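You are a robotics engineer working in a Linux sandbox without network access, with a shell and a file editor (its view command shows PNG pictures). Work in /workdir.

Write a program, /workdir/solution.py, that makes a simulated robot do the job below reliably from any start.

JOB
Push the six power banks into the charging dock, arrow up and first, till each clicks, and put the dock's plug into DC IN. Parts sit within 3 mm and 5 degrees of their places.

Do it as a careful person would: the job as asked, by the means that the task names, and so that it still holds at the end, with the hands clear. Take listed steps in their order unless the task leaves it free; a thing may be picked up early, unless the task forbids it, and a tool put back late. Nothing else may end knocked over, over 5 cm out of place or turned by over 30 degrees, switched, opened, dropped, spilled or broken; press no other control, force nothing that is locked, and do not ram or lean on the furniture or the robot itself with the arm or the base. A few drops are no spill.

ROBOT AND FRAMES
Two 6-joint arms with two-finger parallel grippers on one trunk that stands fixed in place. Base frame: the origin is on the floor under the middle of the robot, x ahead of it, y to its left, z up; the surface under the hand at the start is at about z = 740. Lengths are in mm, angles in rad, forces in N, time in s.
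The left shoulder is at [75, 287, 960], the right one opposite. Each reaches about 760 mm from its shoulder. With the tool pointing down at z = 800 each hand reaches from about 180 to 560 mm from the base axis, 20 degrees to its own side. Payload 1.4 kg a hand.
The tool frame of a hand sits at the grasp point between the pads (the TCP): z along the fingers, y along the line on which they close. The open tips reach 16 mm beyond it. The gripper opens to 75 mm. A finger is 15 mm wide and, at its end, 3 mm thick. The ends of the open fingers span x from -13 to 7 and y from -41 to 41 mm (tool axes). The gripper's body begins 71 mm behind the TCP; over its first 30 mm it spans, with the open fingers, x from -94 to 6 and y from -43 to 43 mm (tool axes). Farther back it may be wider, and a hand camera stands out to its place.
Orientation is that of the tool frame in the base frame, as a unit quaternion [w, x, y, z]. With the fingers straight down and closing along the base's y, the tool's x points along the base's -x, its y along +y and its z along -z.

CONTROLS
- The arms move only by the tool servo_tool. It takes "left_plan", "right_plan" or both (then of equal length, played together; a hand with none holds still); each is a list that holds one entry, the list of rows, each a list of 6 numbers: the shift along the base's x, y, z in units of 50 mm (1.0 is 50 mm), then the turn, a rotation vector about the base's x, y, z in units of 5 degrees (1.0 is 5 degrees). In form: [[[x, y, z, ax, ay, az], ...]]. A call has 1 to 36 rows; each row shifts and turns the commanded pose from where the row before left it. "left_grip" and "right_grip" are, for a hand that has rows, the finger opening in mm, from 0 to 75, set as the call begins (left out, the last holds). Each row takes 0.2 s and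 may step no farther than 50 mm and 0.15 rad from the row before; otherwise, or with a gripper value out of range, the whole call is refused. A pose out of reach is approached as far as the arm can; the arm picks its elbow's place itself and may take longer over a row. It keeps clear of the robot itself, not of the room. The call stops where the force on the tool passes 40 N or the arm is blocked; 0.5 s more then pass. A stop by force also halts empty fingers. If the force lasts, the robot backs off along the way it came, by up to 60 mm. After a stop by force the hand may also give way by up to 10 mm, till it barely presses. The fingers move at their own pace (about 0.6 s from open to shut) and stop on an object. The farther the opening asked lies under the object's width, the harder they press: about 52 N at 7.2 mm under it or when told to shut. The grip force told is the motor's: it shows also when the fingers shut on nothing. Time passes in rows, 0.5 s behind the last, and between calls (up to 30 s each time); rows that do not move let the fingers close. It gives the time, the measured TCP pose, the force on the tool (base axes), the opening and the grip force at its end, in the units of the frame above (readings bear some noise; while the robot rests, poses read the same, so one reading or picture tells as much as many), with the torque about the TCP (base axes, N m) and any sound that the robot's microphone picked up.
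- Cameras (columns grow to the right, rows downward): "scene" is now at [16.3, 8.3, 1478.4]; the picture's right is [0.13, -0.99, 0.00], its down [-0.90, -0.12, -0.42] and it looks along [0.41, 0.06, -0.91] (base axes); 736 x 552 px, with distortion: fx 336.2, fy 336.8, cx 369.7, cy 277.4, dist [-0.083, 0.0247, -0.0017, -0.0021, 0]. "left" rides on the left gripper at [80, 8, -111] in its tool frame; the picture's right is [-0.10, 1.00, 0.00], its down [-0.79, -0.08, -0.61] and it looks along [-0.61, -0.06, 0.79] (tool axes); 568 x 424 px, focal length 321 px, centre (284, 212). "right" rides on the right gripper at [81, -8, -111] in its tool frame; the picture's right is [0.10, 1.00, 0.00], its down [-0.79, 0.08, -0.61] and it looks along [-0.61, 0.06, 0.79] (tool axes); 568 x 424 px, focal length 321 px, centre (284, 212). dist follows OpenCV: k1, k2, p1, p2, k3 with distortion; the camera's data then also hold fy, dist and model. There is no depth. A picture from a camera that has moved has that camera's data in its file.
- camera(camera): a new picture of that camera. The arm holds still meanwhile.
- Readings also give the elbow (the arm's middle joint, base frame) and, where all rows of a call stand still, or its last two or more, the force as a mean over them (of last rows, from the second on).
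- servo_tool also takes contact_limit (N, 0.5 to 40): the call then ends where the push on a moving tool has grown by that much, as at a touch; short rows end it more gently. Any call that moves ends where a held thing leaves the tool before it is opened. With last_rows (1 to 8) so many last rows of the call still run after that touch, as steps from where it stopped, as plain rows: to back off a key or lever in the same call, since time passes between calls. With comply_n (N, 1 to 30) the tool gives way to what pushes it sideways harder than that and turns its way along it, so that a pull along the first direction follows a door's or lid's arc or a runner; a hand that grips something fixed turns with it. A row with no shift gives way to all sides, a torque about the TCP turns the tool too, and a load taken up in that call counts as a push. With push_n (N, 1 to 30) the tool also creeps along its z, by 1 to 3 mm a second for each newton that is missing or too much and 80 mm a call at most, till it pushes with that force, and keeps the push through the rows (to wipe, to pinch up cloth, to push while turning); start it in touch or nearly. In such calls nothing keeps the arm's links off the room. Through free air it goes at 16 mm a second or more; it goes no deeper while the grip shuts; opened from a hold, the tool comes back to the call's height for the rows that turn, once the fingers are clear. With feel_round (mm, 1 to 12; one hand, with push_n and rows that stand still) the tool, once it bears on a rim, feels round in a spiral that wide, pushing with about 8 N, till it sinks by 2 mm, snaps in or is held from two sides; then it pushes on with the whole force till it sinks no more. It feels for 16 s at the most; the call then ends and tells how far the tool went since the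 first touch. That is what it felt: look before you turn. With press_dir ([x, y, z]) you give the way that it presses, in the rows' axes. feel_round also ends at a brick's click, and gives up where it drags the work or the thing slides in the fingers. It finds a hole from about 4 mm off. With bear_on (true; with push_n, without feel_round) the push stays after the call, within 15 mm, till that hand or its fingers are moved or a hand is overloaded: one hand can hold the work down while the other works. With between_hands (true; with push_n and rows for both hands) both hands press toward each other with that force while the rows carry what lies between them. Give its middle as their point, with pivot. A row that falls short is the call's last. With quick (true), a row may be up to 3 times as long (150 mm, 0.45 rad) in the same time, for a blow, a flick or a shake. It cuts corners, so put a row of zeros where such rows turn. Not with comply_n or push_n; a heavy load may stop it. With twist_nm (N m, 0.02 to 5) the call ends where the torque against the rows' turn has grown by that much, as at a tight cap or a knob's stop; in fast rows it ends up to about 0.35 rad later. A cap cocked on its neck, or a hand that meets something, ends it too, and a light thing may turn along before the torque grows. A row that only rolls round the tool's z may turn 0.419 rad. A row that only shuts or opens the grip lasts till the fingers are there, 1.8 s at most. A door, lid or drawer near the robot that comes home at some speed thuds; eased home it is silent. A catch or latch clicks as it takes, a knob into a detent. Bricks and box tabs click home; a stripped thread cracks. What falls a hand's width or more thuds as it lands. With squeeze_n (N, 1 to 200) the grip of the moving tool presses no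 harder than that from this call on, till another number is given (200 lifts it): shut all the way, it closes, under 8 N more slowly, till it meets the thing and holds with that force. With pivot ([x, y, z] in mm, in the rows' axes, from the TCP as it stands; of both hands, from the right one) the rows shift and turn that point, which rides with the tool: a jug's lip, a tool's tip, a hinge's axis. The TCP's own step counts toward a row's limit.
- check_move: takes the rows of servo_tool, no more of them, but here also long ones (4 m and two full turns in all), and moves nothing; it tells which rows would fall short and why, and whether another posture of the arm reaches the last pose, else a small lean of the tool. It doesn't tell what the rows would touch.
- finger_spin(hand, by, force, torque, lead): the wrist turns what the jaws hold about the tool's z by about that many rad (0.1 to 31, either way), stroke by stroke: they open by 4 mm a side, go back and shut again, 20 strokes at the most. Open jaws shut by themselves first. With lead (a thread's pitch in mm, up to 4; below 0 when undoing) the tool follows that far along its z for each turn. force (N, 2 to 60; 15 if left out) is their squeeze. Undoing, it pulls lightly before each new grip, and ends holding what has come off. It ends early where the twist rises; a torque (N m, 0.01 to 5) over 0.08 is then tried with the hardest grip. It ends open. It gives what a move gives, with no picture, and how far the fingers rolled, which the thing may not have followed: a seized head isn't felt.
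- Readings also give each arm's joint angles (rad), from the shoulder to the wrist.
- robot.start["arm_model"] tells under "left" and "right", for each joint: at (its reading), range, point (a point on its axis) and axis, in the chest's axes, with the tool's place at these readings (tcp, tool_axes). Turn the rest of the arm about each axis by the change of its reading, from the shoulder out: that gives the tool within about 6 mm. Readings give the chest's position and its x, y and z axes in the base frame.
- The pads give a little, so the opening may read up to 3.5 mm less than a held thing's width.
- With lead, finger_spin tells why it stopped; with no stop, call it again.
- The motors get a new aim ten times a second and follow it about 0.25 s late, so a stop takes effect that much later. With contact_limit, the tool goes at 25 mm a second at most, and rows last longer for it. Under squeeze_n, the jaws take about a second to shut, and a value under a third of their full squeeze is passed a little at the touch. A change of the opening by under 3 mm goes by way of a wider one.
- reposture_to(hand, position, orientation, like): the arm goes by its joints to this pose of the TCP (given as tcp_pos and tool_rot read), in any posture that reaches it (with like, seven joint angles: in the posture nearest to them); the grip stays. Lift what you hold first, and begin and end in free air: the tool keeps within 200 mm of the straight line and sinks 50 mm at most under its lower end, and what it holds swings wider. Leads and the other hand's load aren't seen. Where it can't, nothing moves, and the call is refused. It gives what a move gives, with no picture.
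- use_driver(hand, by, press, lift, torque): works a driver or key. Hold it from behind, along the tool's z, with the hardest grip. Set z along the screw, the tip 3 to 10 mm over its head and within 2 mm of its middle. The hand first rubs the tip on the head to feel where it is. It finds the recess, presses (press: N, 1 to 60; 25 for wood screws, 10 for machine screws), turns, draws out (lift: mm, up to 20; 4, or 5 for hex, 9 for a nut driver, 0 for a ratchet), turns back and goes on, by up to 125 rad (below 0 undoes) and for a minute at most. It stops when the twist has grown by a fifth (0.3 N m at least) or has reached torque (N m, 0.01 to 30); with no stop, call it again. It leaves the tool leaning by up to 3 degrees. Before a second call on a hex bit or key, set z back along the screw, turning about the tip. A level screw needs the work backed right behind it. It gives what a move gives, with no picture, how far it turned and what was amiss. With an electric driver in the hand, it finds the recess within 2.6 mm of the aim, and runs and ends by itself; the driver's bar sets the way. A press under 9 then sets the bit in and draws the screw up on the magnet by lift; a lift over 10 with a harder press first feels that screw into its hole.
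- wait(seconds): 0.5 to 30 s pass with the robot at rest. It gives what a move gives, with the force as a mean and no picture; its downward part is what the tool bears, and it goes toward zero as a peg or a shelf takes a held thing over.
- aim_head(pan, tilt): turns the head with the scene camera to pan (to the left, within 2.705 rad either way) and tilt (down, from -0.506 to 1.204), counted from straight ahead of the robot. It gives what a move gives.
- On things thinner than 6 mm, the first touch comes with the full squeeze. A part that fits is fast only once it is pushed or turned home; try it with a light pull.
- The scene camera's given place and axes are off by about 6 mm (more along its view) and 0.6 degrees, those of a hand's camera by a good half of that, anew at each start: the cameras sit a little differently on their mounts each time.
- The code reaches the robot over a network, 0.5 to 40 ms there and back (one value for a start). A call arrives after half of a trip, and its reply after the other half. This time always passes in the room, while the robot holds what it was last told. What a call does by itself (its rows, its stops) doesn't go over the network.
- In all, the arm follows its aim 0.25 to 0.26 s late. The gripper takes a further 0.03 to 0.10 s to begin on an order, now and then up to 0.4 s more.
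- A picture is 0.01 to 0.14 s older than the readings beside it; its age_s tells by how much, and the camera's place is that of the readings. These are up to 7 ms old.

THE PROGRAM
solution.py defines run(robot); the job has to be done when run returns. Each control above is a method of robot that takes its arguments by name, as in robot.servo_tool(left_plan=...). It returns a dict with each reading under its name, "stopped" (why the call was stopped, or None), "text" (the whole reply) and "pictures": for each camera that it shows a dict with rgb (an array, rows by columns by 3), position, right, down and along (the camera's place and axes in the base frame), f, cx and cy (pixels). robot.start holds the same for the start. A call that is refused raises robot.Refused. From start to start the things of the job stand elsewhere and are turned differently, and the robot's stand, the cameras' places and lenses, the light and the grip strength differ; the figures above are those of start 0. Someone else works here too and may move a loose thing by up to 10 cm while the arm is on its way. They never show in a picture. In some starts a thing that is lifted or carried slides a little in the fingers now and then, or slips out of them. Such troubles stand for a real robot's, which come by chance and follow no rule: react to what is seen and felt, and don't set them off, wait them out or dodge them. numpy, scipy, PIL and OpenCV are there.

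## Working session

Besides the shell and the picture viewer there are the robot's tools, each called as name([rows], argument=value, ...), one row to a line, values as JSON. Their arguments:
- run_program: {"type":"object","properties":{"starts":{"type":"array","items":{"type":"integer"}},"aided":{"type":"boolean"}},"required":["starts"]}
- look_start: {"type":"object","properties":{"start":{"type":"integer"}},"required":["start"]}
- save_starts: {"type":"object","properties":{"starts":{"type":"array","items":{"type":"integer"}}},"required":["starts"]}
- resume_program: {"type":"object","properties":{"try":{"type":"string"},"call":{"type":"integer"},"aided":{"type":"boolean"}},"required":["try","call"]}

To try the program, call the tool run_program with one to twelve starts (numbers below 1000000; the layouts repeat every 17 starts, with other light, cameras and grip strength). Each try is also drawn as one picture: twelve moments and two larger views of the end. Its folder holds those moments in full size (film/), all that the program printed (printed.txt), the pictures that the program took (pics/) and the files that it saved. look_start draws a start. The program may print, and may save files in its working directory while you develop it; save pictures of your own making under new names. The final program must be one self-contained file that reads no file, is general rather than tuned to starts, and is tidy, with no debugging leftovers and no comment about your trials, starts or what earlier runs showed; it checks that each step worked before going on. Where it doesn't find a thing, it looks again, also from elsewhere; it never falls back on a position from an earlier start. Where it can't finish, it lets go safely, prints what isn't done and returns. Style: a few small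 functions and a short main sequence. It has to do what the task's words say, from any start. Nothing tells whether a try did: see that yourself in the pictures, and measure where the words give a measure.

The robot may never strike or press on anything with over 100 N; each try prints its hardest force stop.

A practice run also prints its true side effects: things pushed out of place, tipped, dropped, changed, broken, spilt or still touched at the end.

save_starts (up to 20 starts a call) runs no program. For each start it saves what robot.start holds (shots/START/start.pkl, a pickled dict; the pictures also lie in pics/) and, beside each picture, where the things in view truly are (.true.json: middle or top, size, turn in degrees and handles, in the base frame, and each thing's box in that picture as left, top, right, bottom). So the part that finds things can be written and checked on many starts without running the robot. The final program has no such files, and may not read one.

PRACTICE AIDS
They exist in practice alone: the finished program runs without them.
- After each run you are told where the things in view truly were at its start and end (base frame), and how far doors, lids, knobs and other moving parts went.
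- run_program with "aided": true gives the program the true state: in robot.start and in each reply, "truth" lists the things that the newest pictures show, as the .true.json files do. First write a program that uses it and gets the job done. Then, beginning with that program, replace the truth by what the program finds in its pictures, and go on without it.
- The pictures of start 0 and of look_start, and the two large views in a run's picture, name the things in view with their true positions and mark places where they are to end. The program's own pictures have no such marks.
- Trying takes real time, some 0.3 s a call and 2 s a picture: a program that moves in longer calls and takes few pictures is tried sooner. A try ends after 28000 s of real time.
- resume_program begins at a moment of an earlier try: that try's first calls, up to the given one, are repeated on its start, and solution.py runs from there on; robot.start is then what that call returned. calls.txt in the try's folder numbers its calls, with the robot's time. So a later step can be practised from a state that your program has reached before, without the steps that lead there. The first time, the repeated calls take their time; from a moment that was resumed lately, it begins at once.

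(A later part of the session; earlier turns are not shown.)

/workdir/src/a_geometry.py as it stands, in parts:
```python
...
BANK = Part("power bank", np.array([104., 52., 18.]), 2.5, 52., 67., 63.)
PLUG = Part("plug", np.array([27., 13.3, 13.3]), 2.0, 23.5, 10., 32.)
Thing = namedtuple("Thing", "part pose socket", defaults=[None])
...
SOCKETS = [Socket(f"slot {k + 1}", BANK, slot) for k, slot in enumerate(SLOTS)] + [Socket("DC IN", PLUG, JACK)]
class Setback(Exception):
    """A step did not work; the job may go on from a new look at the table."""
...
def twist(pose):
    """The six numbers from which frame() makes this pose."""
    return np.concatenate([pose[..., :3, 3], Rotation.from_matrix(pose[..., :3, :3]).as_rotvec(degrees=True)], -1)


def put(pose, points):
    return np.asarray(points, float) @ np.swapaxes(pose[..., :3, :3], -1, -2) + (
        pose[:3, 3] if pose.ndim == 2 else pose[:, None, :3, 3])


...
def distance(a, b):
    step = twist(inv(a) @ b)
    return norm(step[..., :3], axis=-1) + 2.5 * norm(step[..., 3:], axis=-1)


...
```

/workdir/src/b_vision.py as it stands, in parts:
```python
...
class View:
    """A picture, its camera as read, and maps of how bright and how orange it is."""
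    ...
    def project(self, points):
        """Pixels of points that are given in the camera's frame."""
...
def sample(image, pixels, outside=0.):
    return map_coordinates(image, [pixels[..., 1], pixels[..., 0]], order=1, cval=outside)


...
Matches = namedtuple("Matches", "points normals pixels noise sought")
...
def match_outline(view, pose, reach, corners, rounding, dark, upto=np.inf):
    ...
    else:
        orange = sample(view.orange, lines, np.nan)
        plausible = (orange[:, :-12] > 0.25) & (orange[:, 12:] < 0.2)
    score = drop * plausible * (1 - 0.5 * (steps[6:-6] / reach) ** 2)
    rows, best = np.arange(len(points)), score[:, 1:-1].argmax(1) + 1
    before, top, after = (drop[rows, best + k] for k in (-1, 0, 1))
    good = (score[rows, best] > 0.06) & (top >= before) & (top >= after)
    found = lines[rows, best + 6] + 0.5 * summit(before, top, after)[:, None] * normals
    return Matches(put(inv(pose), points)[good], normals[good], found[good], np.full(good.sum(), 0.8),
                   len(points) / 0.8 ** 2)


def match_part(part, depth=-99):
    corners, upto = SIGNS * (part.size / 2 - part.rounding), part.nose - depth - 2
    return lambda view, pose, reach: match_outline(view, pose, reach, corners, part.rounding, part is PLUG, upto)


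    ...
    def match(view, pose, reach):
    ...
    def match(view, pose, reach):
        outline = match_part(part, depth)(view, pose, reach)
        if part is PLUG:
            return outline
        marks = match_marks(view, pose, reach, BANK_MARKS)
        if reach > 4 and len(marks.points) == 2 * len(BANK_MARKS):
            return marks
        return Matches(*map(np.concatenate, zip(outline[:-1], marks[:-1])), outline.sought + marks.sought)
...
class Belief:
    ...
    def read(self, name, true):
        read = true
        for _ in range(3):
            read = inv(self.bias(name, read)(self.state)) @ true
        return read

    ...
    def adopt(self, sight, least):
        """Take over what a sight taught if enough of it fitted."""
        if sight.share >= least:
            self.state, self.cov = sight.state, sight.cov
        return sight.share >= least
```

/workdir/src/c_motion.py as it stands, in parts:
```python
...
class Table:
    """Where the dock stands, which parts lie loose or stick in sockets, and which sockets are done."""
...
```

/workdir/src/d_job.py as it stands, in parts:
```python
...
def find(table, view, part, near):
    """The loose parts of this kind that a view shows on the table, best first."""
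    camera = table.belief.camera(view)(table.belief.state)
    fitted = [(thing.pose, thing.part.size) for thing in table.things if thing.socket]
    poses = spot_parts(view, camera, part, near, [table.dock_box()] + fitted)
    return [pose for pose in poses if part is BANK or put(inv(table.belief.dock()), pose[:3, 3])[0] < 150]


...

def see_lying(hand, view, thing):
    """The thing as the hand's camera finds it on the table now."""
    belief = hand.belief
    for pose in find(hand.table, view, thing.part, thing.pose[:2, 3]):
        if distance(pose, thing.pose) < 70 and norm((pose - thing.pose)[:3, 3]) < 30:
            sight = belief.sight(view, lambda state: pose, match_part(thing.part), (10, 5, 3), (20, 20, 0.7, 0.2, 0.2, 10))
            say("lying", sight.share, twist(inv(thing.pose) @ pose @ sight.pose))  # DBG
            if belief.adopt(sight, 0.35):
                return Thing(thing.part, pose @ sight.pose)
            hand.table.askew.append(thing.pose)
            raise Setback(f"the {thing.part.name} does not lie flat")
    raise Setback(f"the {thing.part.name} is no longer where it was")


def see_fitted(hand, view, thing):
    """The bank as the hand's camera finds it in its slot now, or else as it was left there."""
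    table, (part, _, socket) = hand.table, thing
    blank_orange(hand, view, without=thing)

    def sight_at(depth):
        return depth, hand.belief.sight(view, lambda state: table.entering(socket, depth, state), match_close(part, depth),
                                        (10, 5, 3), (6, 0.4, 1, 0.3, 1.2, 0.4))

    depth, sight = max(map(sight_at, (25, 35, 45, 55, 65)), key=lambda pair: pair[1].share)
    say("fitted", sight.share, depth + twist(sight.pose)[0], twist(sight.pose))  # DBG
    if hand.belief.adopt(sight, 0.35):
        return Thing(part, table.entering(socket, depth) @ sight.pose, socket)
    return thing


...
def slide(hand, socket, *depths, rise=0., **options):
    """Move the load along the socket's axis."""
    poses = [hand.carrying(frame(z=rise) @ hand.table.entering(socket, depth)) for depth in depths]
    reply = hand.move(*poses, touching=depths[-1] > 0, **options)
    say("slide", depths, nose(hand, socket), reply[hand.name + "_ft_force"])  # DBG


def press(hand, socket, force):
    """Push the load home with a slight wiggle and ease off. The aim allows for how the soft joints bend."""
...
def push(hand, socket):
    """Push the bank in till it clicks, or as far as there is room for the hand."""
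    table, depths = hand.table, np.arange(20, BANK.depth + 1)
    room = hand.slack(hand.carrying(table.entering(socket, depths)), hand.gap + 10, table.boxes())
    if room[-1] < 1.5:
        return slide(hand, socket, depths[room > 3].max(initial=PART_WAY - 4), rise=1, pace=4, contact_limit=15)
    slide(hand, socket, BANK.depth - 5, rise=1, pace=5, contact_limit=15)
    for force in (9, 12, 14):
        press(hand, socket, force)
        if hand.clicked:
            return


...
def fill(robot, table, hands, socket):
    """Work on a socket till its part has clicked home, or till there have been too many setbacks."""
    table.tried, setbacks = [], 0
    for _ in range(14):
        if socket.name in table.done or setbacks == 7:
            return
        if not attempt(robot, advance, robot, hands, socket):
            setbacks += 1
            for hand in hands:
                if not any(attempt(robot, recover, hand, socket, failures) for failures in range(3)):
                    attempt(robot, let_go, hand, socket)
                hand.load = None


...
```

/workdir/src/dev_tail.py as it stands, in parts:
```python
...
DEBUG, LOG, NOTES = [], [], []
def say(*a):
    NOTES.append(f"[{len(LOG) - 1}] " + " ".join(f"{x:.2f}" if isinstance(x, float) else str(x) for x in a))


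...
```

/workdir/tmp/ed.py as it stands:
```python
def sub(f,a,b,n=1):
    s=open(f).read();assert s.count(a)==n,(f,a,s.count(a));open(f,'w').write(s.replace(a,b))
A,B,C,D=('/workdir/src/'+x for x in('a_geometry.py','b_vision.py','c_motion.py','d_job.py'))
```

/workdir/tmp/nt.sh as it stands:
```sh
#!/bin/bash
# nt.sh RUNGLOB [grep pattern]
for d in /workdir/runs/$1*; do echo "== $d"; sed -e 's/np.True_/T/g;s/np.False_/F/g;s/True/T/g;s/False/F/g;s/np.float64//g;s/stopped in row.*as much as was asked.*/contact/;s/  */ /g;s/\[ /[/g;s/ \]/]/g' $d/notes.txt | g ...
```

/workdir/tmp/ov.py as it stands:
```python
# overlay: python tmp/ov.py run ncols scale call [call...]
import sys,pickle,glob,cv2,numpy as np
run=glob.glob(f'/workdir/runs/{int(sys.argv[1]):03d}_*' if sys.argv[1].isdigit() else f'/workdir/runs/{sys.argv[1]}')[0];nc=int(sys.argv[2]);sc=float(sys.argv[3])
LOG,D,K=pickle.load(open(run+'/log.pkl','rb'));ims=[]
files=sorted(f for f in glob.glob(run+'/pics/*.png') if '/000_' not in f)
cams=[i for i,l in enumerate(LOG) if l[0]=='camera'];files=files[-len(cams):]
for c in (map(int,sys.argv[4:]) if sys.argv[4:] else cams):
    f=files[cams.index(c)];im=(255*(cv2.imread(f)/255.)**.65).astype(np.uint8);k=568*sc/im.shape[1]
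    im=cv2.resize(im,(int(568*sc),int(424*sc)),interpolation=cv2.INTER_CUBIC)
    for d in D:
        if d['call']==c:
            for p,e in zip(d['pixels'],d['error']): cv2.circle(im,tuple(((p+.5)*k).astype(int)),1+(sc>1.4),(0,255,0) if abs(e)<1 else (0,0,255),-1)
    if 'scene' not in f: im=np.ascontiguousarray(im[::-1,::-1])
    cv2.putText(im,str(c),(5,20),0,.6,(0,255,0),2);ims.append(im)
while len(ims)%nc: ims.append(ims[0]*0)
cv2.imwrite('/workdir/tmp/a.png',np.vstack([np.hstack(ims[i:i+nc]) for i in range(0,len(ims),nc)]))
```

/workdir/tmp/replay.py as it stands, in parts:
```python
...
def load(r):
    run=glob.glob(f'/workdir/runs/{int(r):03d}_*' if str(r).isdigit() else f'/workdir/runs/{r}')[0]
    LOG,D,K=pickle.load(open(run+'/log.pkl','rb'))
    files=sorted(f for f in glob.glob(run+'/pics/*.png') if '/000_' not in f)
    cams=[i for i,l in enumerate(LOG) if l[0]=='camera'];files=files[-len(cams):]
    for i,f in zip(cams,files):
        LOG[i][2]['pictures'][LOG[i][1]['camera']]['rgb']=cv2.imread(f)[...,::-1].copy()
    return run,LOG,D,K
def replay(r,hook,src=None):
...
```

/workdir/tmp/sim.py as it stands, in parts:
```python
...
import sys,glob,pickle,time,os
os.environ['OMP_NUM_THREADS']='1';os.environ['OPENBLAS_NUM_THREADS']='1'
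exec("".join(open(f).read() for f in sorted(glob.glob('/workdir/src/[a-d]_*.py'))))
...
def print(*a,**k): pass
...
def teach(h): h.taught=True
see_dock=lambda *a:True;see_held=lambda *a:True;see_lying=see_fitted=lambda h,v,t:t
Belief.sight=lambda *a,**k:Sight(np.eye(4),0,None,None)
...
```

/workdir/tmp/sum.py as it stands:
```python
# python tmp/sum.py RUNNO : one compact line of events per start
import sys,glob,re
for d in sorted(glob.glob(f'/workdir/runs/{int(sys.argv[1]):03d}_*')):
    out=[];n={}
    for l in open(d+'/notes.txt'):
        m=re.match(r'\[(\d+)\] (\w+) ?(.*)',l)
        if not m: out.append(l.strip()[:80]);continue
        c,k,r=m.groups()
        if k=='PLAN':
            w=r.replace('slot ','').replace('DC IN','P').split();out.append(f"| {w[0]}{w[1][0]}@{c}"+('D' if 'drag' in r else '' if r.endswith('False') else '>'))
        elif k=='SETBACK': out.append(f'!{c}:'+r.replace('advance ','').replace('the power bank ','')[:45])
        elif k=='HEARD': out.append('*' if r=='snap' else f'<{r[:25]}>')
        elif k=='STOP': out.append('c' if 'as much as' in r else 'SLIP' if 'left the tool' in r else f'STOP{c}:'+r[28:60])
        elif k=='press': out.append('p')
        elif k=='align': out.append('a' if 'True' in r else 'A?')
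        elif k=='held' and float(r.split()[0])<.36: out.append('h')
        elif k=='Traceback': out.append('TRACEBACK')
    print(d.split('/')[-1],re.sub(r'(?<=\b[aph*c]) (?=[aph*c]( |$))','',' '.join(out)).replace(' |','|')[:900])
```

run_program(starts=[56,26,35,19,21,24])

```text
start 56: the program ran to its end; ended at 634 s after 252 calls; force stops 0; side effects: none; picture: runs/021_start56/film.png
truly, at the start (base frame, mm): rental power bank middle [424.0, 58.0, 749.0], turned -71.0 degrees; rental power bank middle [406.0, 190.0, 749.0], turned -91.0 degrees; rental power bank middle [275.0, -7.0, 749.0], turned -82.0 degrees; rental power bank middle [240.0, 170.0, 749.0], turned -115.0 degrees; rental power bank middle [223.0, -129.0, 749.0], turned 11.0 degrees; rental power bank middle [244.0, -322.0, 749.0], turned 154.0 degrees; dock plug middle [422.0, -384.0, 747.0], turned -92.0 degrees; dock cord middle [428.0, -493.0, 743.0]; dock leaflet middle [677.0, -32.0, 873.0], turned -90.0 degrees
truly, at the end (base frame, mm): rental power bank middle [421.0, -50.0, 774.0], turned -90.0 degrees; rental power bank middle [421.0, -128.0, 774.0], turned -90.0 degrees; rental power bank middle [421.0, -206.0, 774.0], turned -90.0 degrees; rental power bank middle [421.0, -206.0, 822.0], turned -90.0 degrees; rental power bank middle [421.0, -50.0, 822.0], turned -90.0 degrees; rental power bank middle [421.0, -128.0, 822.0], turned -90.0 degrees; dock plug middle [395.0, -272.0, 799.0], turned -90.0 degrees; dock cord middle [435.0, -432.0, 753.0]
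advance: the power bank is no longer where it was
All six power banks and the plug have clicked home.

start 26: the program ran to its end; ended at 632 s after 237 calls; force stops 0; side effects: none; picture: runs/021_start26/film.png
truly, at the start (base frame, mm): rental power bank middle [448.0, 142.0, 749.0], turned -89.0 degrees; rental power bank middle [493.0, 283.0, 749.0], turned -96.0 degrees; rental power bank middle [227.0, 87.0, 749.0], turned -73.0 degrees; rental power bank middle [363.0, 298.0, 749.0], turned -71.0 degrees; rental power bank middle [327.0, -150.0, 749.0], turned -8.0 degrees; rental power bank middle [237.0, -174.0, 749.0], turned -164.0 degrees; dock plug middle [429.0, -382.0, 747.0], turned -87.0 degrees; dock cord middle [429.0, -461.0, 743.0]
truly, at the end (base frame, mm): rental power bank middle [421.0, -78.0, 774.0], turned -90.0 degrees; rental power bank middle [421.0, -156.0, 774.0], turned -90.0 degrees; rental power bank middle [421.0, -156.0, 822.0], turned -90.0 degrees; rental power bank middle [421.0, 0.0, 822.0], turned -90.0 degrees; rental power bank middle [421.0, 0.0, 774.0], turned -90.0 degrees; rental power bank middle [421.0, -78.0, 822.0], turned -90.0 degrees; dock plug middle [396.0, -222.0, 798.0], turned -90.0 degrees; dock cord middle [436.0, -377.0, 751.0]
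All six power banks and the plug have clicked home.

start 35: the program ran to its end; ended at 654 s after 289 calls; force stops 0; side effects: none; picture: runs/021_start35/film.png
truly, at the start (base frame, mm): rental power bank middle [393.0, 520.0, 749.0], turned -19.0 degrees; rental power bank middle [291.0, 556.0, 749.0], turned -41.0 degrees; rental power bank middle [348.0, 308.0, 749.0], turned -35.0 degrees; rental power bank middle [292.0, 435.0, 749.0], turned -47.0 degrees; rental power bank middle [541.0, 160.0, 749.0], turned 35.0 degrees; rental power bank middle [502.0, 61.0, 749.0], turned -109.0 degrees; dock plug middle [657.0, 108.0, 747.0], turned -49.0 degrees
truly, at the end (base frame, mm): rental power bank middle [494.0, 313.0, 774.0], turned -45.0 degrees; rental power bank middle [494.0, 313.0, 822.0], turned -45.0 degrees; rental power bank middle [439.0, 368.0, 774.0], turned -45.0 degrees; rental power bank middle [549.0, 258.0, 822.0], turned -45.0 degrees; rental power bank middle [549.0, 258.0, 774.0], turned -45.0 degrees; rental power bank middle [439.0, 368.0, 822.0], turned -45.0 degrees; dock plug middle [578.0, 193.0, 798.0], turned -45.0 degrees
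advance: the power bank is no longer where it was
advance: the power bank is no longer where it was
advance: the power bank has left the fingers
advance: the power bank is no longer where it was
advance: the power bank is no longer where it was
advance: the power bank has left the fingers
All six power banks and the plug have clicked home.

start 19: the program ran to its end; ended at 500 s after 194 calls; force stops 0; side effects: none; picture: runs/021_start19/film.png
truly, at the start (base frame, mm): rental power bank middle [516.0, 50.0, 749.0], turned -83.0 degrees; rental power bank middle [515.0, 234.0, 749.0], turned -134.0 degrees; rental power bank middle [336.0, 47.0, 749.0], turned -59.0 degrees; rental power bank middle [359.0, 215.0, 749.0], turned -85.0 degrees; rental power bank middle [366.0, -108.0, 749.0], turned 14.0 degrees; rental power bank middle [377.0, -302.0, 749.0], turned -179.0 degrees; dock plug middle [457.0, -386.0, 747.0], turned -87.0 degrees; dock cord middle [513.0, -501.0, 743.0]
truly, at the end (base frame, mm): rental power bank middle [521.0, -50.0, 774.0], turned -90.0 degrees; rental power bank middle [521.0, -128.0, 774.0], turned -90.0 degrees; rental power bank middle [521.0, -50.0, 822.0], turned -90.0 degrees; rental power bank middle [521.0, -206.0, 822.0], turned -90.0 degrees; rental power bank middle [521.0, -128.0, 822.0], turned -90.0 degrees; rental power bank middle [521.0, -206.0, 774.0], turned -90.0 degrees; dock plug middle [495.0, -272.0, 799.0], turned -91.0 degrees
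advance: the power bank is no longer where it was
All six power banks and the plug have clicked home.

start 21: the program ran to its end; ended at 534 s after 199 calls; force stops 0; side effects: none; picture: runs/021_start21/film.png
truly, at the start (base frame, mm): rental power bank middle [524.0, 91.0, 749.0], turned -100.0 degrees; rental power bank middle [519.0, 241.0, 749.0], turned -107.0 degrees; rental power bank middle [361.0, -25.0, 749.0], turned -83.0 degrees; rental power bank middle [296.0, 176.0, 749.0], turned -95.0 degrees; rental power bank middle [272.0, -136.0, 749.0], turned -6.0 degrees; rental power bank middle [396.0, -145.0, 749.0], turned -175.0 degrees; dock plug middle [472.0, -395.0, 747.0], turned -94.0 degrees; dock cord middle [478.0, -496.0, 743.0]
truly, at the end (base frame, mm): rental power bank middle [471.0, -206.0, 774.0], turned -90.0 degrees; rental power bank middle [471.0, -128.0, 822.0], turned -90.0 degrees; rental power bank middle [471.0, -128.0, 774.0], turned -90.0 degrees; rental power bank middle [471.0, -206.0, 822.0], turned -90.0 degrees; rental power bank middle [471.0, -50.0, 822.0], turned -90.0 degrees; rental power bank middle [471.0, -50.0, 774.0], turned -90.0 degrees; dock plug middle [445.0, -272.0, 798.0], turned -90.0 degrees; dock cord middle [485.0, -431.0, 752.0]
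All six power banks and the plug have clicked home.

start 24: the program ran to its end; ended at 523 s after 206 calls; force stops 0; side effects: none; picture: runs/021_start24/film.png
truly, at the start (base frame, mm): rental power bank middle [543.0, 132.0, 749.0], turned -54.0 degrees; rental power bank middle [614.0, 242.0, 749.0], turned -111.0 degrees; rental power bank middle [388.0, 77.0, 749.0], turned -50.0 degrees; rental power bank middle [398.0, 256.0, 749.0], turned -83.0 degrees; rental power bank middle [399.0, -64.0, 749.0], turned -26.0 degrees; rental power bank middle [403.0, -203.0, 749.0], turned -166.0 degrees; dock plug middle [512.0, -332.0, 747.0], turned -97.0 degrees
truly, at the end (base frame, mm): rental power bank middle [521.0, 0.0, 774.0], turned -90.0 degrees; rental power bank middle [521.0, -78.0, 822.0], turned -90.0 degrees; rental power bank middle [521.0, 0.0, 822.0], turned -90.0 degrees; rental power bank middle [521.0, -156.0, 822.0], turned -90.0 degrees; rental power bank middle [521.0, -78.0, 774.0], turned -90.0 degrees; rental power bank middle [521.0, -156.0, 774.0], turned -90.0 degrees; dock plug middle [495.0, -222.0, 799.0], turned -91.0 degrees
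All six power banks and the plug have clicked home.
```

```bash
cd /workdir && sed -i 's/^see_dock=lambda \*a:True;/see_arrow=see_dock=lambda *a:True;/' tmp/sim.py && cp -r src tmp/src_bak3 && python tmp/sum.py 21; tmp/nt.sh 021_start35 'survey|SETB|PLAN|lying|STOP|HEARD' 175 | head -60
```

```text
021_start19 | 1l@16 aa* p| 2r@38 !42:is no longer where it was | 2l@47 aaac* p| 3r@72 aap* p| 4r@94 aa* p| 5r@115 aaa* p| 6r@138 aaa| 6r@158 * p| Pr@173 aap* p
021_start21 | 1l@16 aaa* p| 2l@40 aa| 2l@59 * p| 3r@71 aa* p| 4r@93 aaa* p| 5l@117 aaa* p| 6r@140>| 6r@156 aa* p| Pr@177 aa* pp
021_start24 | 1l@16 aa| 1l@35 * p| 2r@47 aa* p| 3r@68 aaapcpcp| 3r@92 * p| 4l@104 aa* p| 5l@125 aaa* p| 6l@150 aaa* p| Pr@174 aaapaaap* p
021_start26 | 1r@16 aa| 1l@34 * p| 2r@46 aaa| 2l@69 * p| 3l@81 aa| 3l@100 * p| 4l@112 aa* p| 5r@134 aaa| 5l@154 * p| 6r@166> c| 6r@183 aaa| 6l@204 * p| Pr@216 aa* pp
021_start35 | 1l@16> !18:is no longer where it was | 1l@23> !25:is no longer where it was | 1l@30 SLIP !38:has left the fingers | 1l@43 !47:is no longer where it was | 1l@52 !56:is no longer where it was | 1l@61 aa| 1l@80 * p| 2l@92>| 2l@109 aa| 2l@128 * p| 3l@140 aa* p| 4l@162 aaa* p| 5l@186 aaa| 5l@207 * p| 6l@219 SLIP !227:has left the fingers | 6l@232 aa| 6l@251 * p| Pl@263 aaa* pp
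021_start56 | 1l@16 aaa| 1l@36 cp* p| 2l@49 !51:is no longer where it was | 2l@56 aa| 2r@74 * p| 3l@86>| 3r@104 caaa| 3r@126 * p| 4r@138 aa* p| 5l@161 aaa* p| 6l@186>| 6r@203 aac* p| Pr@225 aaap* p
== /workdir/runs/021_start35
[3] survey {'power bank': 6, 'plug': 1} [[356, 307, 54], [300, 432, 43], [509, 57, -19], [300, 553, 50], [549, 155, 125], [401, 515, 72], [659, 100, 36]]
[16] survey {'power bank': 6, 'plug': 1} [[295, 435, 43], [351, 309, 55], [543, 158, 123], [294, 555, 50], [398, 520, 70], [503, 60, -19], [654, 103, 37]]
[16] PLAN slot 1 left 3.86 [543. 158. 123.] grasp [-28. 0. 6. 32. 12. 175.] [407. 142. 45.]
[18] SETBACK advance the power bank is no longer where it was 
[23] survey {'power bank': 6, 'plug': 1} [[296, 435, 43], [351, 309, 54], [543, 158, 123], [294, 555, 50], [504, 60, -18], [397, 518, 70], [654, 103, 37]]
[23] PLAN slot 1 left 2.05 [543. 158. 123.] grasp [-40. 0. 7. 48. 12. 171.] [379. 113. 45.]
[25] SETBACK advance the power bank is no longer where it was 
[30] survey {'power bank': 6, 'plug': 1} [[295, 434, 42], [352, 309, 55], [543, 157, 124], [295, 555, 51], [505, 60, -18], [397, 519, 69], [654, 103, 37]]
[30] PLAN slot 1 left 8.20 [352. 309. 55.] grasp [-40. 0. 3. 0. -35. 0.] F
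[32] lying 0.86 [1.96 -0.19 -0.26 -0.01 -0.02 0.18]
[34] lying 0.86 [0.03 0.36 0.39 -0.02 -0.01 -0.1]
[38] STOP stopped in row 6 (left hand): the held thing left the tool; the commanded pose is now the measured one
[38] SETBACK advance the power bank has left the fingers 
[43] survey {'power bank': 6, 'plug': 1} [[349, 305, 54], [295, 435, 43], [294, 557, 48], [544, 159, 125], [504, 60, -19], [397, 520, 70], [656, 103, 37]]
[43] PLAN slot 1 left 7.45 [349. 305. 54.] grasp [-35. 0. 3. 0. -42. 0.] F
[45] lying 0.88 [3.71 -0.78 -0.12 -0.01 0.01 0.56]
[47] SETBACK advance the power bank is no longer where it was 
[52] survey {'power bank': 6, 'plug': 1} [[350, 307, 54], [295, 435, 43], [294, 557, 48], [545, 159, 124], [504, 61, -19], [397, 519, 72], [656, 104, 37]]
[52] PLAN slot 1 left 3.95 [350. 307. 54.] grasp [-35. 0. 3. 0. -42. 0.] F
[54] lying 0.89 [2.23 -0.77 -0.09 -0. -0.02 0.71]
[56] SETBACK advance the power bank is no longer where it was 
[61] survey {'power bank': 6, 'plug': 1} [[350, 306, 54], [296, 435, 43], [295, 557, 49], [545, 158, 126], [504, 60, -19], [397, 520, 70], [656, 103, 37]]
[61] PLAN slot 1 left 0.61 [350. 306. 54.] grasp [-28. 0. 3. 0. -32. 0.] F
[63] lying 0.92 [2.07 -0.35 -0.27 -0.01 0.03 0.6]
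[65] lying 0.91 [0.44 0.05 0.41 -0.04 -0.07 -0.02]
[80] PLAN slot 1 left 3.45 [431. 358. 45.] grasp [-35. 0. 3. 0. -42. 0.] F
[87] HEARD snap
[92] survey {'power bank': 5, 'plug': 1} [[296, 437, 43], [294, 558, 48], [503, 62, -19], [543, 159, 123], [397, 522, 71], [655, 104, 37]]
[92] PLAN slot 2 left 3.86 [543. 159. 123.] grasp [-28. 0. 6. 32. 12. 175.] [405. 142. 45.]
[94] lying 0.55 [-1.06 0.04 -0.19 0.01 0.01 1.42]
[96] lying 0.58 [-0.7 -0.37 0.05 0.01 0. -0.01]
[109] survey {'power bank': 5, 'plug': 1} [[296, 436, 43], [295, 557, 49], [407, 144, 45], [504, 62, -19], [397, 521, 70], [656, 104, 37]]
[109] PLAN slot 2 left 8.96 [397. 521. 70.] grasp [-10. 0. 3. 0. -38. 0.] F
[111] lying 0.69 [2.56 2.36 0.4 0.03 -0.08 0.38]
[113] lying 0.71 [-0.25 0.63 -0.07 0.03 -0.03 0.1]
[128] PLAN slot 2 left 7.95 [480. 297. 45.] grasp [-35. 0. 3. 0. -42. 0.] F
[135] HEARD snap
[140] survey {'power bank': 4, 'plug': 1} [[296, 437, 43], [293, 558, 48], [504, 62, -19], [406, 144, 44], [655, 104, 37]]
[140] PLAN slot 3 left 10.95 [406. 144. 44.] grasp [-35. 0. 3. 0. -42. 0.] F
[142] lying 0.90 [2.46 0.7 0.33 -0.02 0.13 0.9]
[144] lying 0.93 [0.75 -0.47 0.15 0.02 0. 0.02]
[157] HEARD snap
[162] survey {'power bank': 3, 'plug': 1} [[295, 436, 43], [294, 558, 48], [504, 62, -18], [656, 104, 37]]
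[162] PLAN slot 4 left 11.75 [504. 62. -18.] grasp [-40. 0. 3. 0. -32. 0.] F
[164] lying 0.89 [1. -0.83 -0.19 -0.04 0. -1.22]
[166] lying 0.88 [0.8 0.31 0.26 0.02 -0.03 -0.06]
[181] HEARD snap
[186] survey {'power bank': 2, 'plug': 1} [[296, 437, 43], [294, 558, 50], [656, 104, 37]]
[186] PLAN slot 5 left 9.65 [294. 558. 50.] grasp [-10. 0. 3. 0. -32. 0.] F
[188] lying 0.74 [0.54 1.31 0.43 0.04 -0.04 -1.1]
[190] lying 0.87 [0.46 0.57 0.27 0.03 0.08 0.05]
[207] PLAN slot 5 left 8.75 [482. 300. 45.] grasp [-40. 0. 3. 0. -32. 0.] F
[214] HEARD snap
[219] survey {'power bank': 1, 'plug': 1} [[295, 437, 43], [656, 104, 37]]
[219] PLAN slot 6 left 7.60 [295. 437. 43.] grasp [-20. 0. 1. 0. -14. 0.] F
[221] lying 0.93 [1.71 -0.07 0.05 0.02 -0.07 -0.83]
[223] lying 0.95 [-0.3 0.07 -0.02 -0.01 -0.01 0.2]
[227] STOP stopped in row 6 (left hand): the held thing left the tool; the commanded pose is now the measured one
[227] SETBACK advance the power bank has left the fingers 
```

```bash
cd /workdir && python tmp/ov.py 021_start35 2 1 18 25 47 56
```

```text
(no output)
```

View /workdir/tmp/a.png

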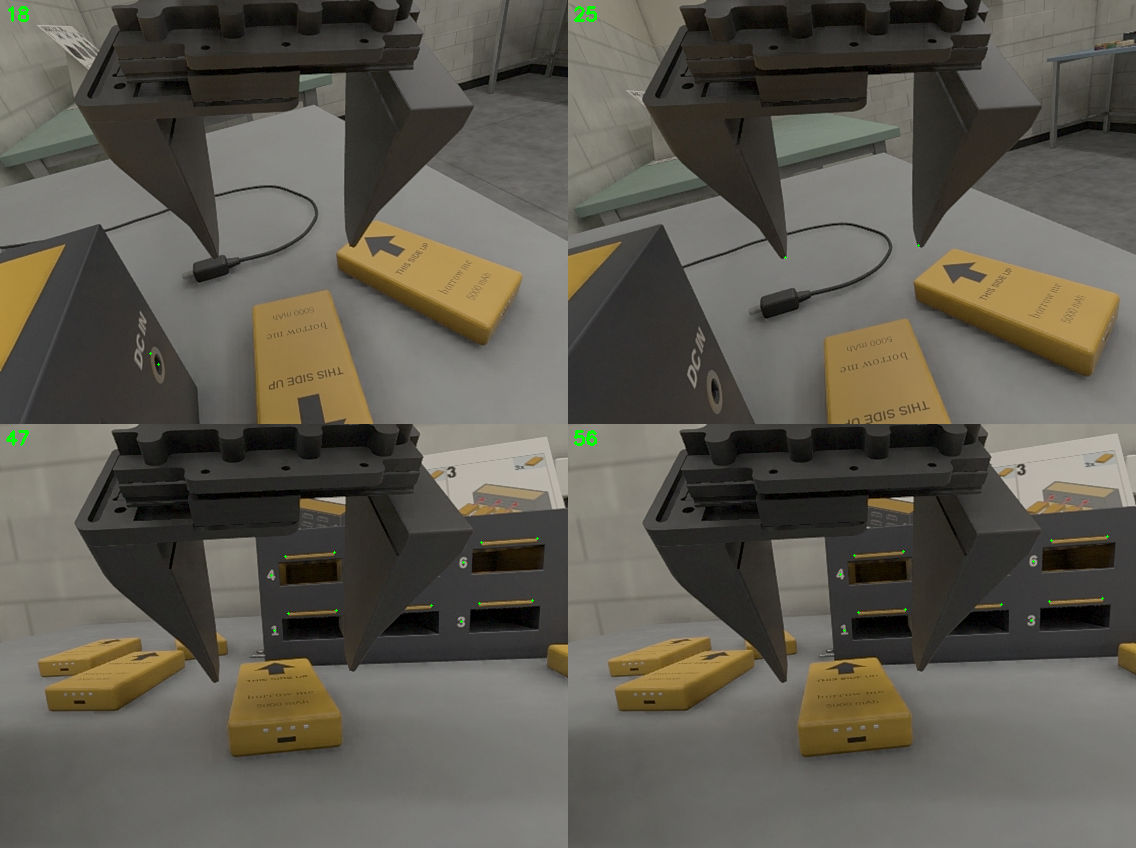

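```bash
cd /workdir && tmp/nt.sh 021_start24 . 150 | awk -F'[][]' '$2>=68 && $2<=103'; tmp/nt.sh 021_start19 'survey|SETB' 175 | sed -n 4,6p;  tmp/nt.sh 021_start56 'survey|SETB' 175 | sed -n 4,6p; tmp/nt.sh 021 'press|slide \(5' 120 | awk '/==/{print; next} {a[NR]=$0} /press 1[03]|\(5,/{print}'
```

```text
[68] survey {'power bank': 4, 'plug': 1} [[395, 255, 7], [400, -207, -76], [385, 76, 39], [612, 239, -19], [502, -335, -6]]
[68] PLAN slot 3 right 9.20 [400. -207. -76.] grasp [-40. 0. 3. 0. -35. 0.] F
[70] lying 0.94 [-0.22 -0.11 -0.06 -0.04 0.07 -0.87]
[72] lying 0.93 [1.12 0.41 0.41 -0. -0.02 0.1]
[74] down [-0.14 -0.59 0.84 -0.16 -0.05 0.19]
[75] gap 51.20
[77] held 0.78 0 [-1.77 0.86 0.76 -0.59 0.35 -0.17]
[79] held 0.68 0 [-0.55 -1.26 0.18 -0.15 0.13 -0.18]
[79] align T [-19.72 -1.88 -3.15 -0.84 1.14 0.4]
[80] slide (-14, -4) [-2.7 -0.53 2.57 0.41 -0.11 -0.5] [-2.2, -1.7, 0.3]
[81] slide (-14, -4) [-3.6 0.15 0.75 0.19 0.01 -0.13] [-2.0, -0.5, 0.0]
[82] held 0.68 0 [-0.26 0.32 0.21 0.07 -0.08 0.15]
[82] align T [-3.77 1.2 1.34 0.25 -0.11 0.18]
[83] slide (-14, -4) [-3.47 -0.09 0.59 -0.09 0.11 0.14] [-1.9, -0.8, -1.0]
[84] held 0.63 0 [-0.33 -0.22 -0.12 0.04 0. -0.06]
[84] align T [-3.66 -0.16 0.58 -0.03 0.09 0.09]
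[85] slide (16,) [12.78 -0.88 0.04 -0.17 0.51 0.22] [-2.8, -0.6, 0.0]
[86] slide (62.0,) [60.36 -0.93 0.17 -0.3 0.21 -0.03] [-2.2, -1.4, -1.0]
[87] press 9 [66.54 -1.24 0.19 -0.47 0.21 0.14] [-2.3, -1.2, -2.3] 
[88] STOP contact
[88] press 12 [67.3 -3.15 0.4 -0.25 0.8 -0.53] [-0.3, 4.1, -5.9] stopped in row 14 
[89] STOP contact
[89] press 14 [67.02 -3.66 -0.79 -0.2 1.17 -0.65] [-5.6, 2.6, -0.8] stopped in row 6 (
[92] PLAN slot 3 right 7.80 [517. -162. -1.] grasp [-40. 0. 3. 0. -42. 0.] F
[94] fitted 0.58 66.46 [1.46 -0.25 -0.25 0.01 -0.2 0.2]
[96] down [2.61 0.42 1.25 -0.42 0.26 -0.11]
[97] gap 51.30
[98] slide (62.0,) [60.44 1.66 -2.27 -0.11 0.68 0.58] [0.4, -0.3, -3.1]
[99] HEARD snap
[99] press 9 [66.17 2.54 -4.26 -0.21 1.16 0.91] [-1.2, -1.7, 1.6] 
[38] survey {'power bank': 5, 'plug': 1} [[356, 41, 30], [384, -114, 104], [538, 228, -42], [380, 210, 6], [395, -310, -89]]
[42] SETBACK advance the power bank is no longer where it was 
[47] survey {'power bank': 5, 'plug': 1} [[355, 41, 30], [321, -134, 102], [537, 228, -44], [380, 210, 5], [394, -309, -89]]
[49] survey {'power bank': 5, 'plug': 1} [[268, -7, 7], [232, -323, -117], [402, 191, 0], [234, 174, -26], [213, -130, 101], [405, -386, -5]]
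[51] SETBACK advance the power bank is no longer where it was 
[56] survey {'power bank': 5, 'plug': 1} [[269, -7, 7], [365, 275, 2], [232, -324, -117], [234, 173, -26], [213, -130, 101], [405, -387, -5]]
== /workdir/runs/021_start19
[187] slide (5,) [2.03 -0.24 -0.39 -0.17 0.55 -0.15] [-6.2, 0.2, 4.4]
[188] press 10 [7.12 -0.26 0.08 -0.33 1.54 -0.12] [-5.5, 0.2, 10.7] 
[189] press 13 [8.6 -0.34 0.92 -0.59 2.29 -0.12] [-6.4, 0.3, 11.0] 
== /workdir/runs/021_start21
[192] slide (5,) [2.29 -0.4 -0.64 -0.2 0.43 -0.02] [-8.5, -0.4, 9.7]
[193] press 10 [8.6 -0.16 -0.62 -0.27 0.8 0.06] [-7.9, -1.0, 12.3] 
[194] press 13 [8.42 -1.03 -1.33 -0.62 1.81 -0.05] [-13.7, 0.6, 16.8] 
== /workdir/runs/021_start24
[191] slide (5,) [0.46 -1.16 -2.03 -0.2 1.12 -0.1] [-3.3, -0.4, 0.8]
[192] press 10 [0.85 -0.55 -7.96 0.18 3.54 0.83] [-4.9, -0.4, 1.3] 
[199] slide (5,) [0.58 -0.17 -0.75 -0.22 1.26 0.19] [-4.4, -0.9, 0.0]
[200] press 10 [6.83 0.7 0.75 -0.5 2.05 0.29] [-8.7, -0.5, 9.5] 
[201] press 13 [9.11 0.9 2.23 -0.88 2.79 0.74] [-3.3, 0.0, 6.4] 
== /workdir/runs/021_start26
[230] slide (5,) [1.79 -0.3 0.38 -0.26 0.45 -0.36] [-8.3, 0.1, 8.5]
[231] press 10 [7.16 -0.15 0.67 -0.88 0.86 -0.26] [-10.5, -0.6, 13.7] 
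[232] press 13 [7.26 -0.5 -0.39 -1.64 1.49 -0.33] [-7.6, -0.8, 11.8] 
== /workdir/runs/021_start35
[282] slide (5,) [1.87 -0.12 0.35 0.21 0.24 -0.24] [0.9, -2.6, 2.7]
[283] press 10 [8.49 -0.3 -0. 0.25 0.59 -0.51] [-4.3, 1.8, 1.4] 
[284] press 13 [9.42 0.45 -0.44 0.45 1.4 -1.06] [0.1, -2.2, 4.8] 
== /workdir/runs/021_start56
[245] slide (5,) [1.83 0.57 0. 0.23 0.75 -0.11] [-3.2, -0.4, 1.3]
[246] press 10 [7.69 0.58 -0.32 0.02 1. -0.04] [-7.8, -0.4, 9.6] 
[247] press 13 [9.68 0.09 0.62 0.05 1.83 0.08] [-2.7, 1.3, 4.9] 
```

```bash
cd /workdir && python - <<'E'
exec(open('tmp/ed.py').read())
sub(B,"""    return Matches(put(inv(pose), points)[good], normals[good], found[good], np.full(good.sum(), 0.8),
                   len(points) / 0.8 ** 2)
""","""    sought = max(np.isfinite(sample(view.grey, view.project(points), np.nan)).sum(), 0.6 * len(points))
    return Matches(put(inv(pose), points)[good], normals[good], found[good], np.full(good.sum(), 0.8), sought / 0.64)
""")
s=open(D).read();i=s.index('def see_lying(');j=s.index('def see_fitted(')
s=s[:i]+'''def see_lying(hand, view, thing):
    """The thing as the hand's camera finds it on the table now."""
    belief, part = hand.belief, thing.part
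    spotted = [pose for pose in find(hand.table, view, part, thing.pose[:2, 3])
               if distance(pose, thing.pose) < 70 and norm((pose - thing.pose)[:3, 3]) < 30]
    for pose in spotted[:1] + [thing.pose]:
        sight = belief.sight(view, lambda state: pose, match_part(part), (10, 5, 3), (20, 20, 0.7, 0.2, 0.2, 10))
        say("lying", sight.share, len(spotted), twist(inv(thing.pose) @ pose @ sight.pose))  # DBG
        if belief.adopt(sight, 0.35 if spotted else 0.5):
            return Thing(part, pose @ sight.pose)
    if spotted:
        hand.table.askew.append(thing.pose)
    raise Setback(f"the {part.name} " + ("does not lie flat" if spotted else "is no longer where it was"))


'''+s[j:]
open(D,'w').write(s)
sub(D,"""    slide(hand, socket, BANK.depth - 5, rise=1, pace=5, contact_limit=15)
    for force in (9, 12, 14):
        press(hand, socket, force)
""","""    for force in (9, 12, 14):
        slide(hand, socket, BANK.depth - 5, rise=1, pace=5, contact_limit=15)
        press(hand, socket, force)
""")
sub(D,"""    for _ in range(14):
        if socket.name in table.done or setbacks == 7:""","""    for _ in range(20):
        if socket.name in table.done or setbacks == 10:""")
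E
cat tmp/replay.py | head -50
```

```text
# g=replay(RUN, stop_call) -> runs that run's solution.py against its log, returns (globals, frames' locals)
import sys,pickle,glob,cv2,numpy as np,copy
np.set_printoptions(precision=2,suppress=True,linewidth=200)
class Halt(BaseException): pass
def load(r):
    run=glob.glob(f'/workdir/runs/{int(r):03d}_*' if str(r).isdigit() else f'/workdir/runs/{r}')[0]
    LOG,D,K=pickle.load(open(run+'/log.pkl','rb'))
    files=sorted(f for f in glob.glob(run+'/pics/*.png') if '/000_' not in f)
    cams=[i for i,l in enumerate(LOG) if l[0]=='camera'];files=files[-len(cams):]
    for i,f in zip(cams,files):
        LOG[i][2]['pictures'][LOG[i][1]['camera']]['rgb']=cv2.imread(f)[...,::-1].copy()
    return run,LOG,D,K
def replay(r,hook,src=None):
    run,LOG,D,K=load(r);g={};exec(open(src or run+'/solution.py').read(),g)
    class R:
        start=LOG[0][2];Refused=type('Refused',(Exception,),{});n=0
        def __getattr__(s,name):
            def call(**k):
                R.n+=1;f=sys._getframe();loc={}
                while f: loc={**f.f_locals,**loc};f=f.f_back
                if R.n>=len(LOG): raise Halt
                hook(R.n,name,g,loc);assert LOG[R.n][0]==name,(R.n,name);return LOG[R.n][2]
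            return call
    try: g['_run'](g['Logged'](R()))
    except Halt: pass
    return g
```

```bash
cd /workdir && cat > tmp/t35.py <<'E'
# dump the inputs of every see_lying of a run
import os;os.environ['OMP_NUM_THREADS']='1';os.environ['OPENBLAS_NUM_THREADS']='1'
exec(open('/workdir/tmp/replay.py').read())
out=[]
def hook(n,name,g,loc):
    if 'orig' not in g:
        g['orig']=g['see_lying']
        def spy(hand,view,thing):
            b=hand.belief;c=len(g['LOG'])-1
            rec=dict(c=c,name=hand.name,read=hand.read.copy(),dock=b.first_dock,state=b.state.copy(),cov=b.cov.copy(),pic=g['LOG'][c][2]['pictures'][hand.name],
                     things=[(t.part.name,t.pose,t.socket and t.socket.name) for t in hand.table.things],thing=(thing.part.name,thing.pose),res=None)
            out.append(rec);r=g['orig'](hand,view,thing);rec['res']=r.pose;return r
        g['see_lying']=spy
try: replay(sys.argv[1],hook)
except AssertionError as e: print('diverged',e)
pickle.dump(out,open(f'/workdir/tmp/lying_{sys.argv[1]}.pkl','wb'));print(sys.argv[1],len(out),out[-1]['c'])
E
cat > tmp/t36.py <<'E'
import sys,glob,pickle,types
exec("".join(open(f).read() for f in sorted(glob.glob('/workdir/src/[a-d]_*.py'))))
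np.set_printoptions(precision=1,suppress=True,linewidth=200);DEBUG=[];N=[];say=lambda *a:N.append(f'{a[1]:.2f}/{a[2]}')
for f in sorted(glob.glob('/workdir/tmp/lying_*.pkl')):
    o=[]
    for r in pickle.load(open(f,'rb')):
        t=Table();t.belief.first_dock,t.belief.state,t.belief.cov=r['dock'],r['state'],r['cov'];P={p.name:p for p in(BANK,PLUG)}
        t.things=[Thing(P[a],b,next((s for s in SOCKETS if s.name==c),None)) for a,b,c in r['things']]
        h=types.SimpleNamespace(belief=t.belief,table=t);N.clear();th=Thing(P[r['thing'][0]],r['thing'][1])
        try: p=see_lying(h,View(r['name'],r['pic'],r['read']),th).pose
        except Setback as e: p=None
        if r['res'] is None or p is None or distance(p,r['res'])>1: o.append(f"{r['c']}:{','.join(N)} old {r['res'] is not None} new {None if p is None else twist(inv(th.pose)@p)[[0,1,5]]}")
    print(f[-18:],o)
E
(python tmp/t35.py 021_start35 & python tmp/t35.py 021_start19; python tmp/t35.py 021_start56; wait) 2>&1 | tail; python tmp/t36.py
```

```text
advance: the power bank is no longer where it was
advance: the power bank has left the fingers
advance: the power bank is no longer where it was
advance: the power bank is no longer where it was
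advance: the power bank has left the fingers
All six power banks and the plug have clicked home.
021_start35 26 267
advance: the power bank is no longer where it was
All six power banks and the plug have clicked home.
021_start56 19 229
ng_021_start19.pkl ['42:0.00/0 old False new None']
ng_021_start35.pkl ['18:0.83/0 old False new [-2.1 -1.3  1.5]', '25:0.68/0 old False new [-3.5 -2.5  1.6]', '47:0.94/0 old False new [ 0.3 -0.  -0. ]', '56:0.87/0 old False new [ 0.4  0.  -0.2]']
ng_021_start56.pkl ['51:0.00/0 old False new None']
```

```bash
cd /workdir && cat > tmp/t37.py <<'E'
import sys,pickle,glob,numpy as np
np.set_printoptions(precision=0,suppress=True,linewidth=200)
for run in sorted(glob.glob('/workdir/runs/0*_start*')):
    try: LOG,D,K=pickle.load(open(run+'/log.pkl','rb'))
    except Exception: continue
    g=None
    for i,(n,k,r) in enumerate(LOG):
        if n!='servo_tool': continue
        h='left' if 'left_plan' in k else 'right'
        if k.get(h+'_grip')==0: g=(i,r['time'],np.array(r[h+'_tcp_pos']))
        if r['stopped'] and 'left the tool' in r['stopped']:
            print(run[-12:],i,'calls after grip',i-g[0],'dt %.1f'%(r['time']-g[1]),'moved',np.array(r[h+'_tcp_pos'])-g[2],r['stopped'][:20],len(k[h+'_plan'][0]),r.get('heard'))
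E
python tmp/t37.py; grep -h "^\[.*held" runs/01[78]*/notes.txt runs/02*/notes.txt | python -c "
import sys,re,numpy as np
for l in sys.stdin:
    m=re.match(r'\[(\d+)\] held (\S+) (\S+) \[(.*)\]',l);v=np.array(m[4].split(),float)
    if float(m[2])>.36 and (int(m[3])!=0 or np.abs(v[:3]).max()>3 or np.abs(v[3:]).max()>3.5): print(l.strip())
" | head -30
```

```text
/017_start18 76 calls after grip 3 dt 7.8 moved [-32. -66.  46.] stopped in row 9 (le 27 None
/017_start23 121 calls after grip 3 dt 7.5 moved [  22. -326.   83.] stopped in row 19 (l 22 None
/018_start18 120 calls after grip 1 dt 2.3 moved [-1.  1. 32.] stopped in row 6 (le 6 None
/018_start18 186 calls after grip 1 dt 2.6 moved [ 0.  1. 34.] stopped in row 6 (le 6 None
/018_start18 201 calls after grip 3 dt 6.7 moved [  51. -154.   62.] stopped in row 12 (l 25 None
/020_start39 508 calls after grip 3 dt 7.6 moved [  24. -234.   46.] stopped in row 17 (r 17 None
/021_start35 38 calls after grip 1 dt 2.2 moved [-0. -0. 35.] stopped in row 6 (le 6 None
/021_start35 227 calls after grip 1 dt 2.3 moved [-0. -1. 34.] stopped in row 6 (le 6 None
[37] held 0.40 8 [-0.71  0.39 -2.53  6.81  7.53 -0.88]Traceback (most recent call last):
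  File "<string>", line 4, in <module>
    m=re.match(r'\[(\d+)\] held (\S+) (\S+) \[(.*)\]',l);v=np.array(m[4].split(),float)
                                                                    ~^^^
TypeError: 'NoneType' object is not subscriptable
```

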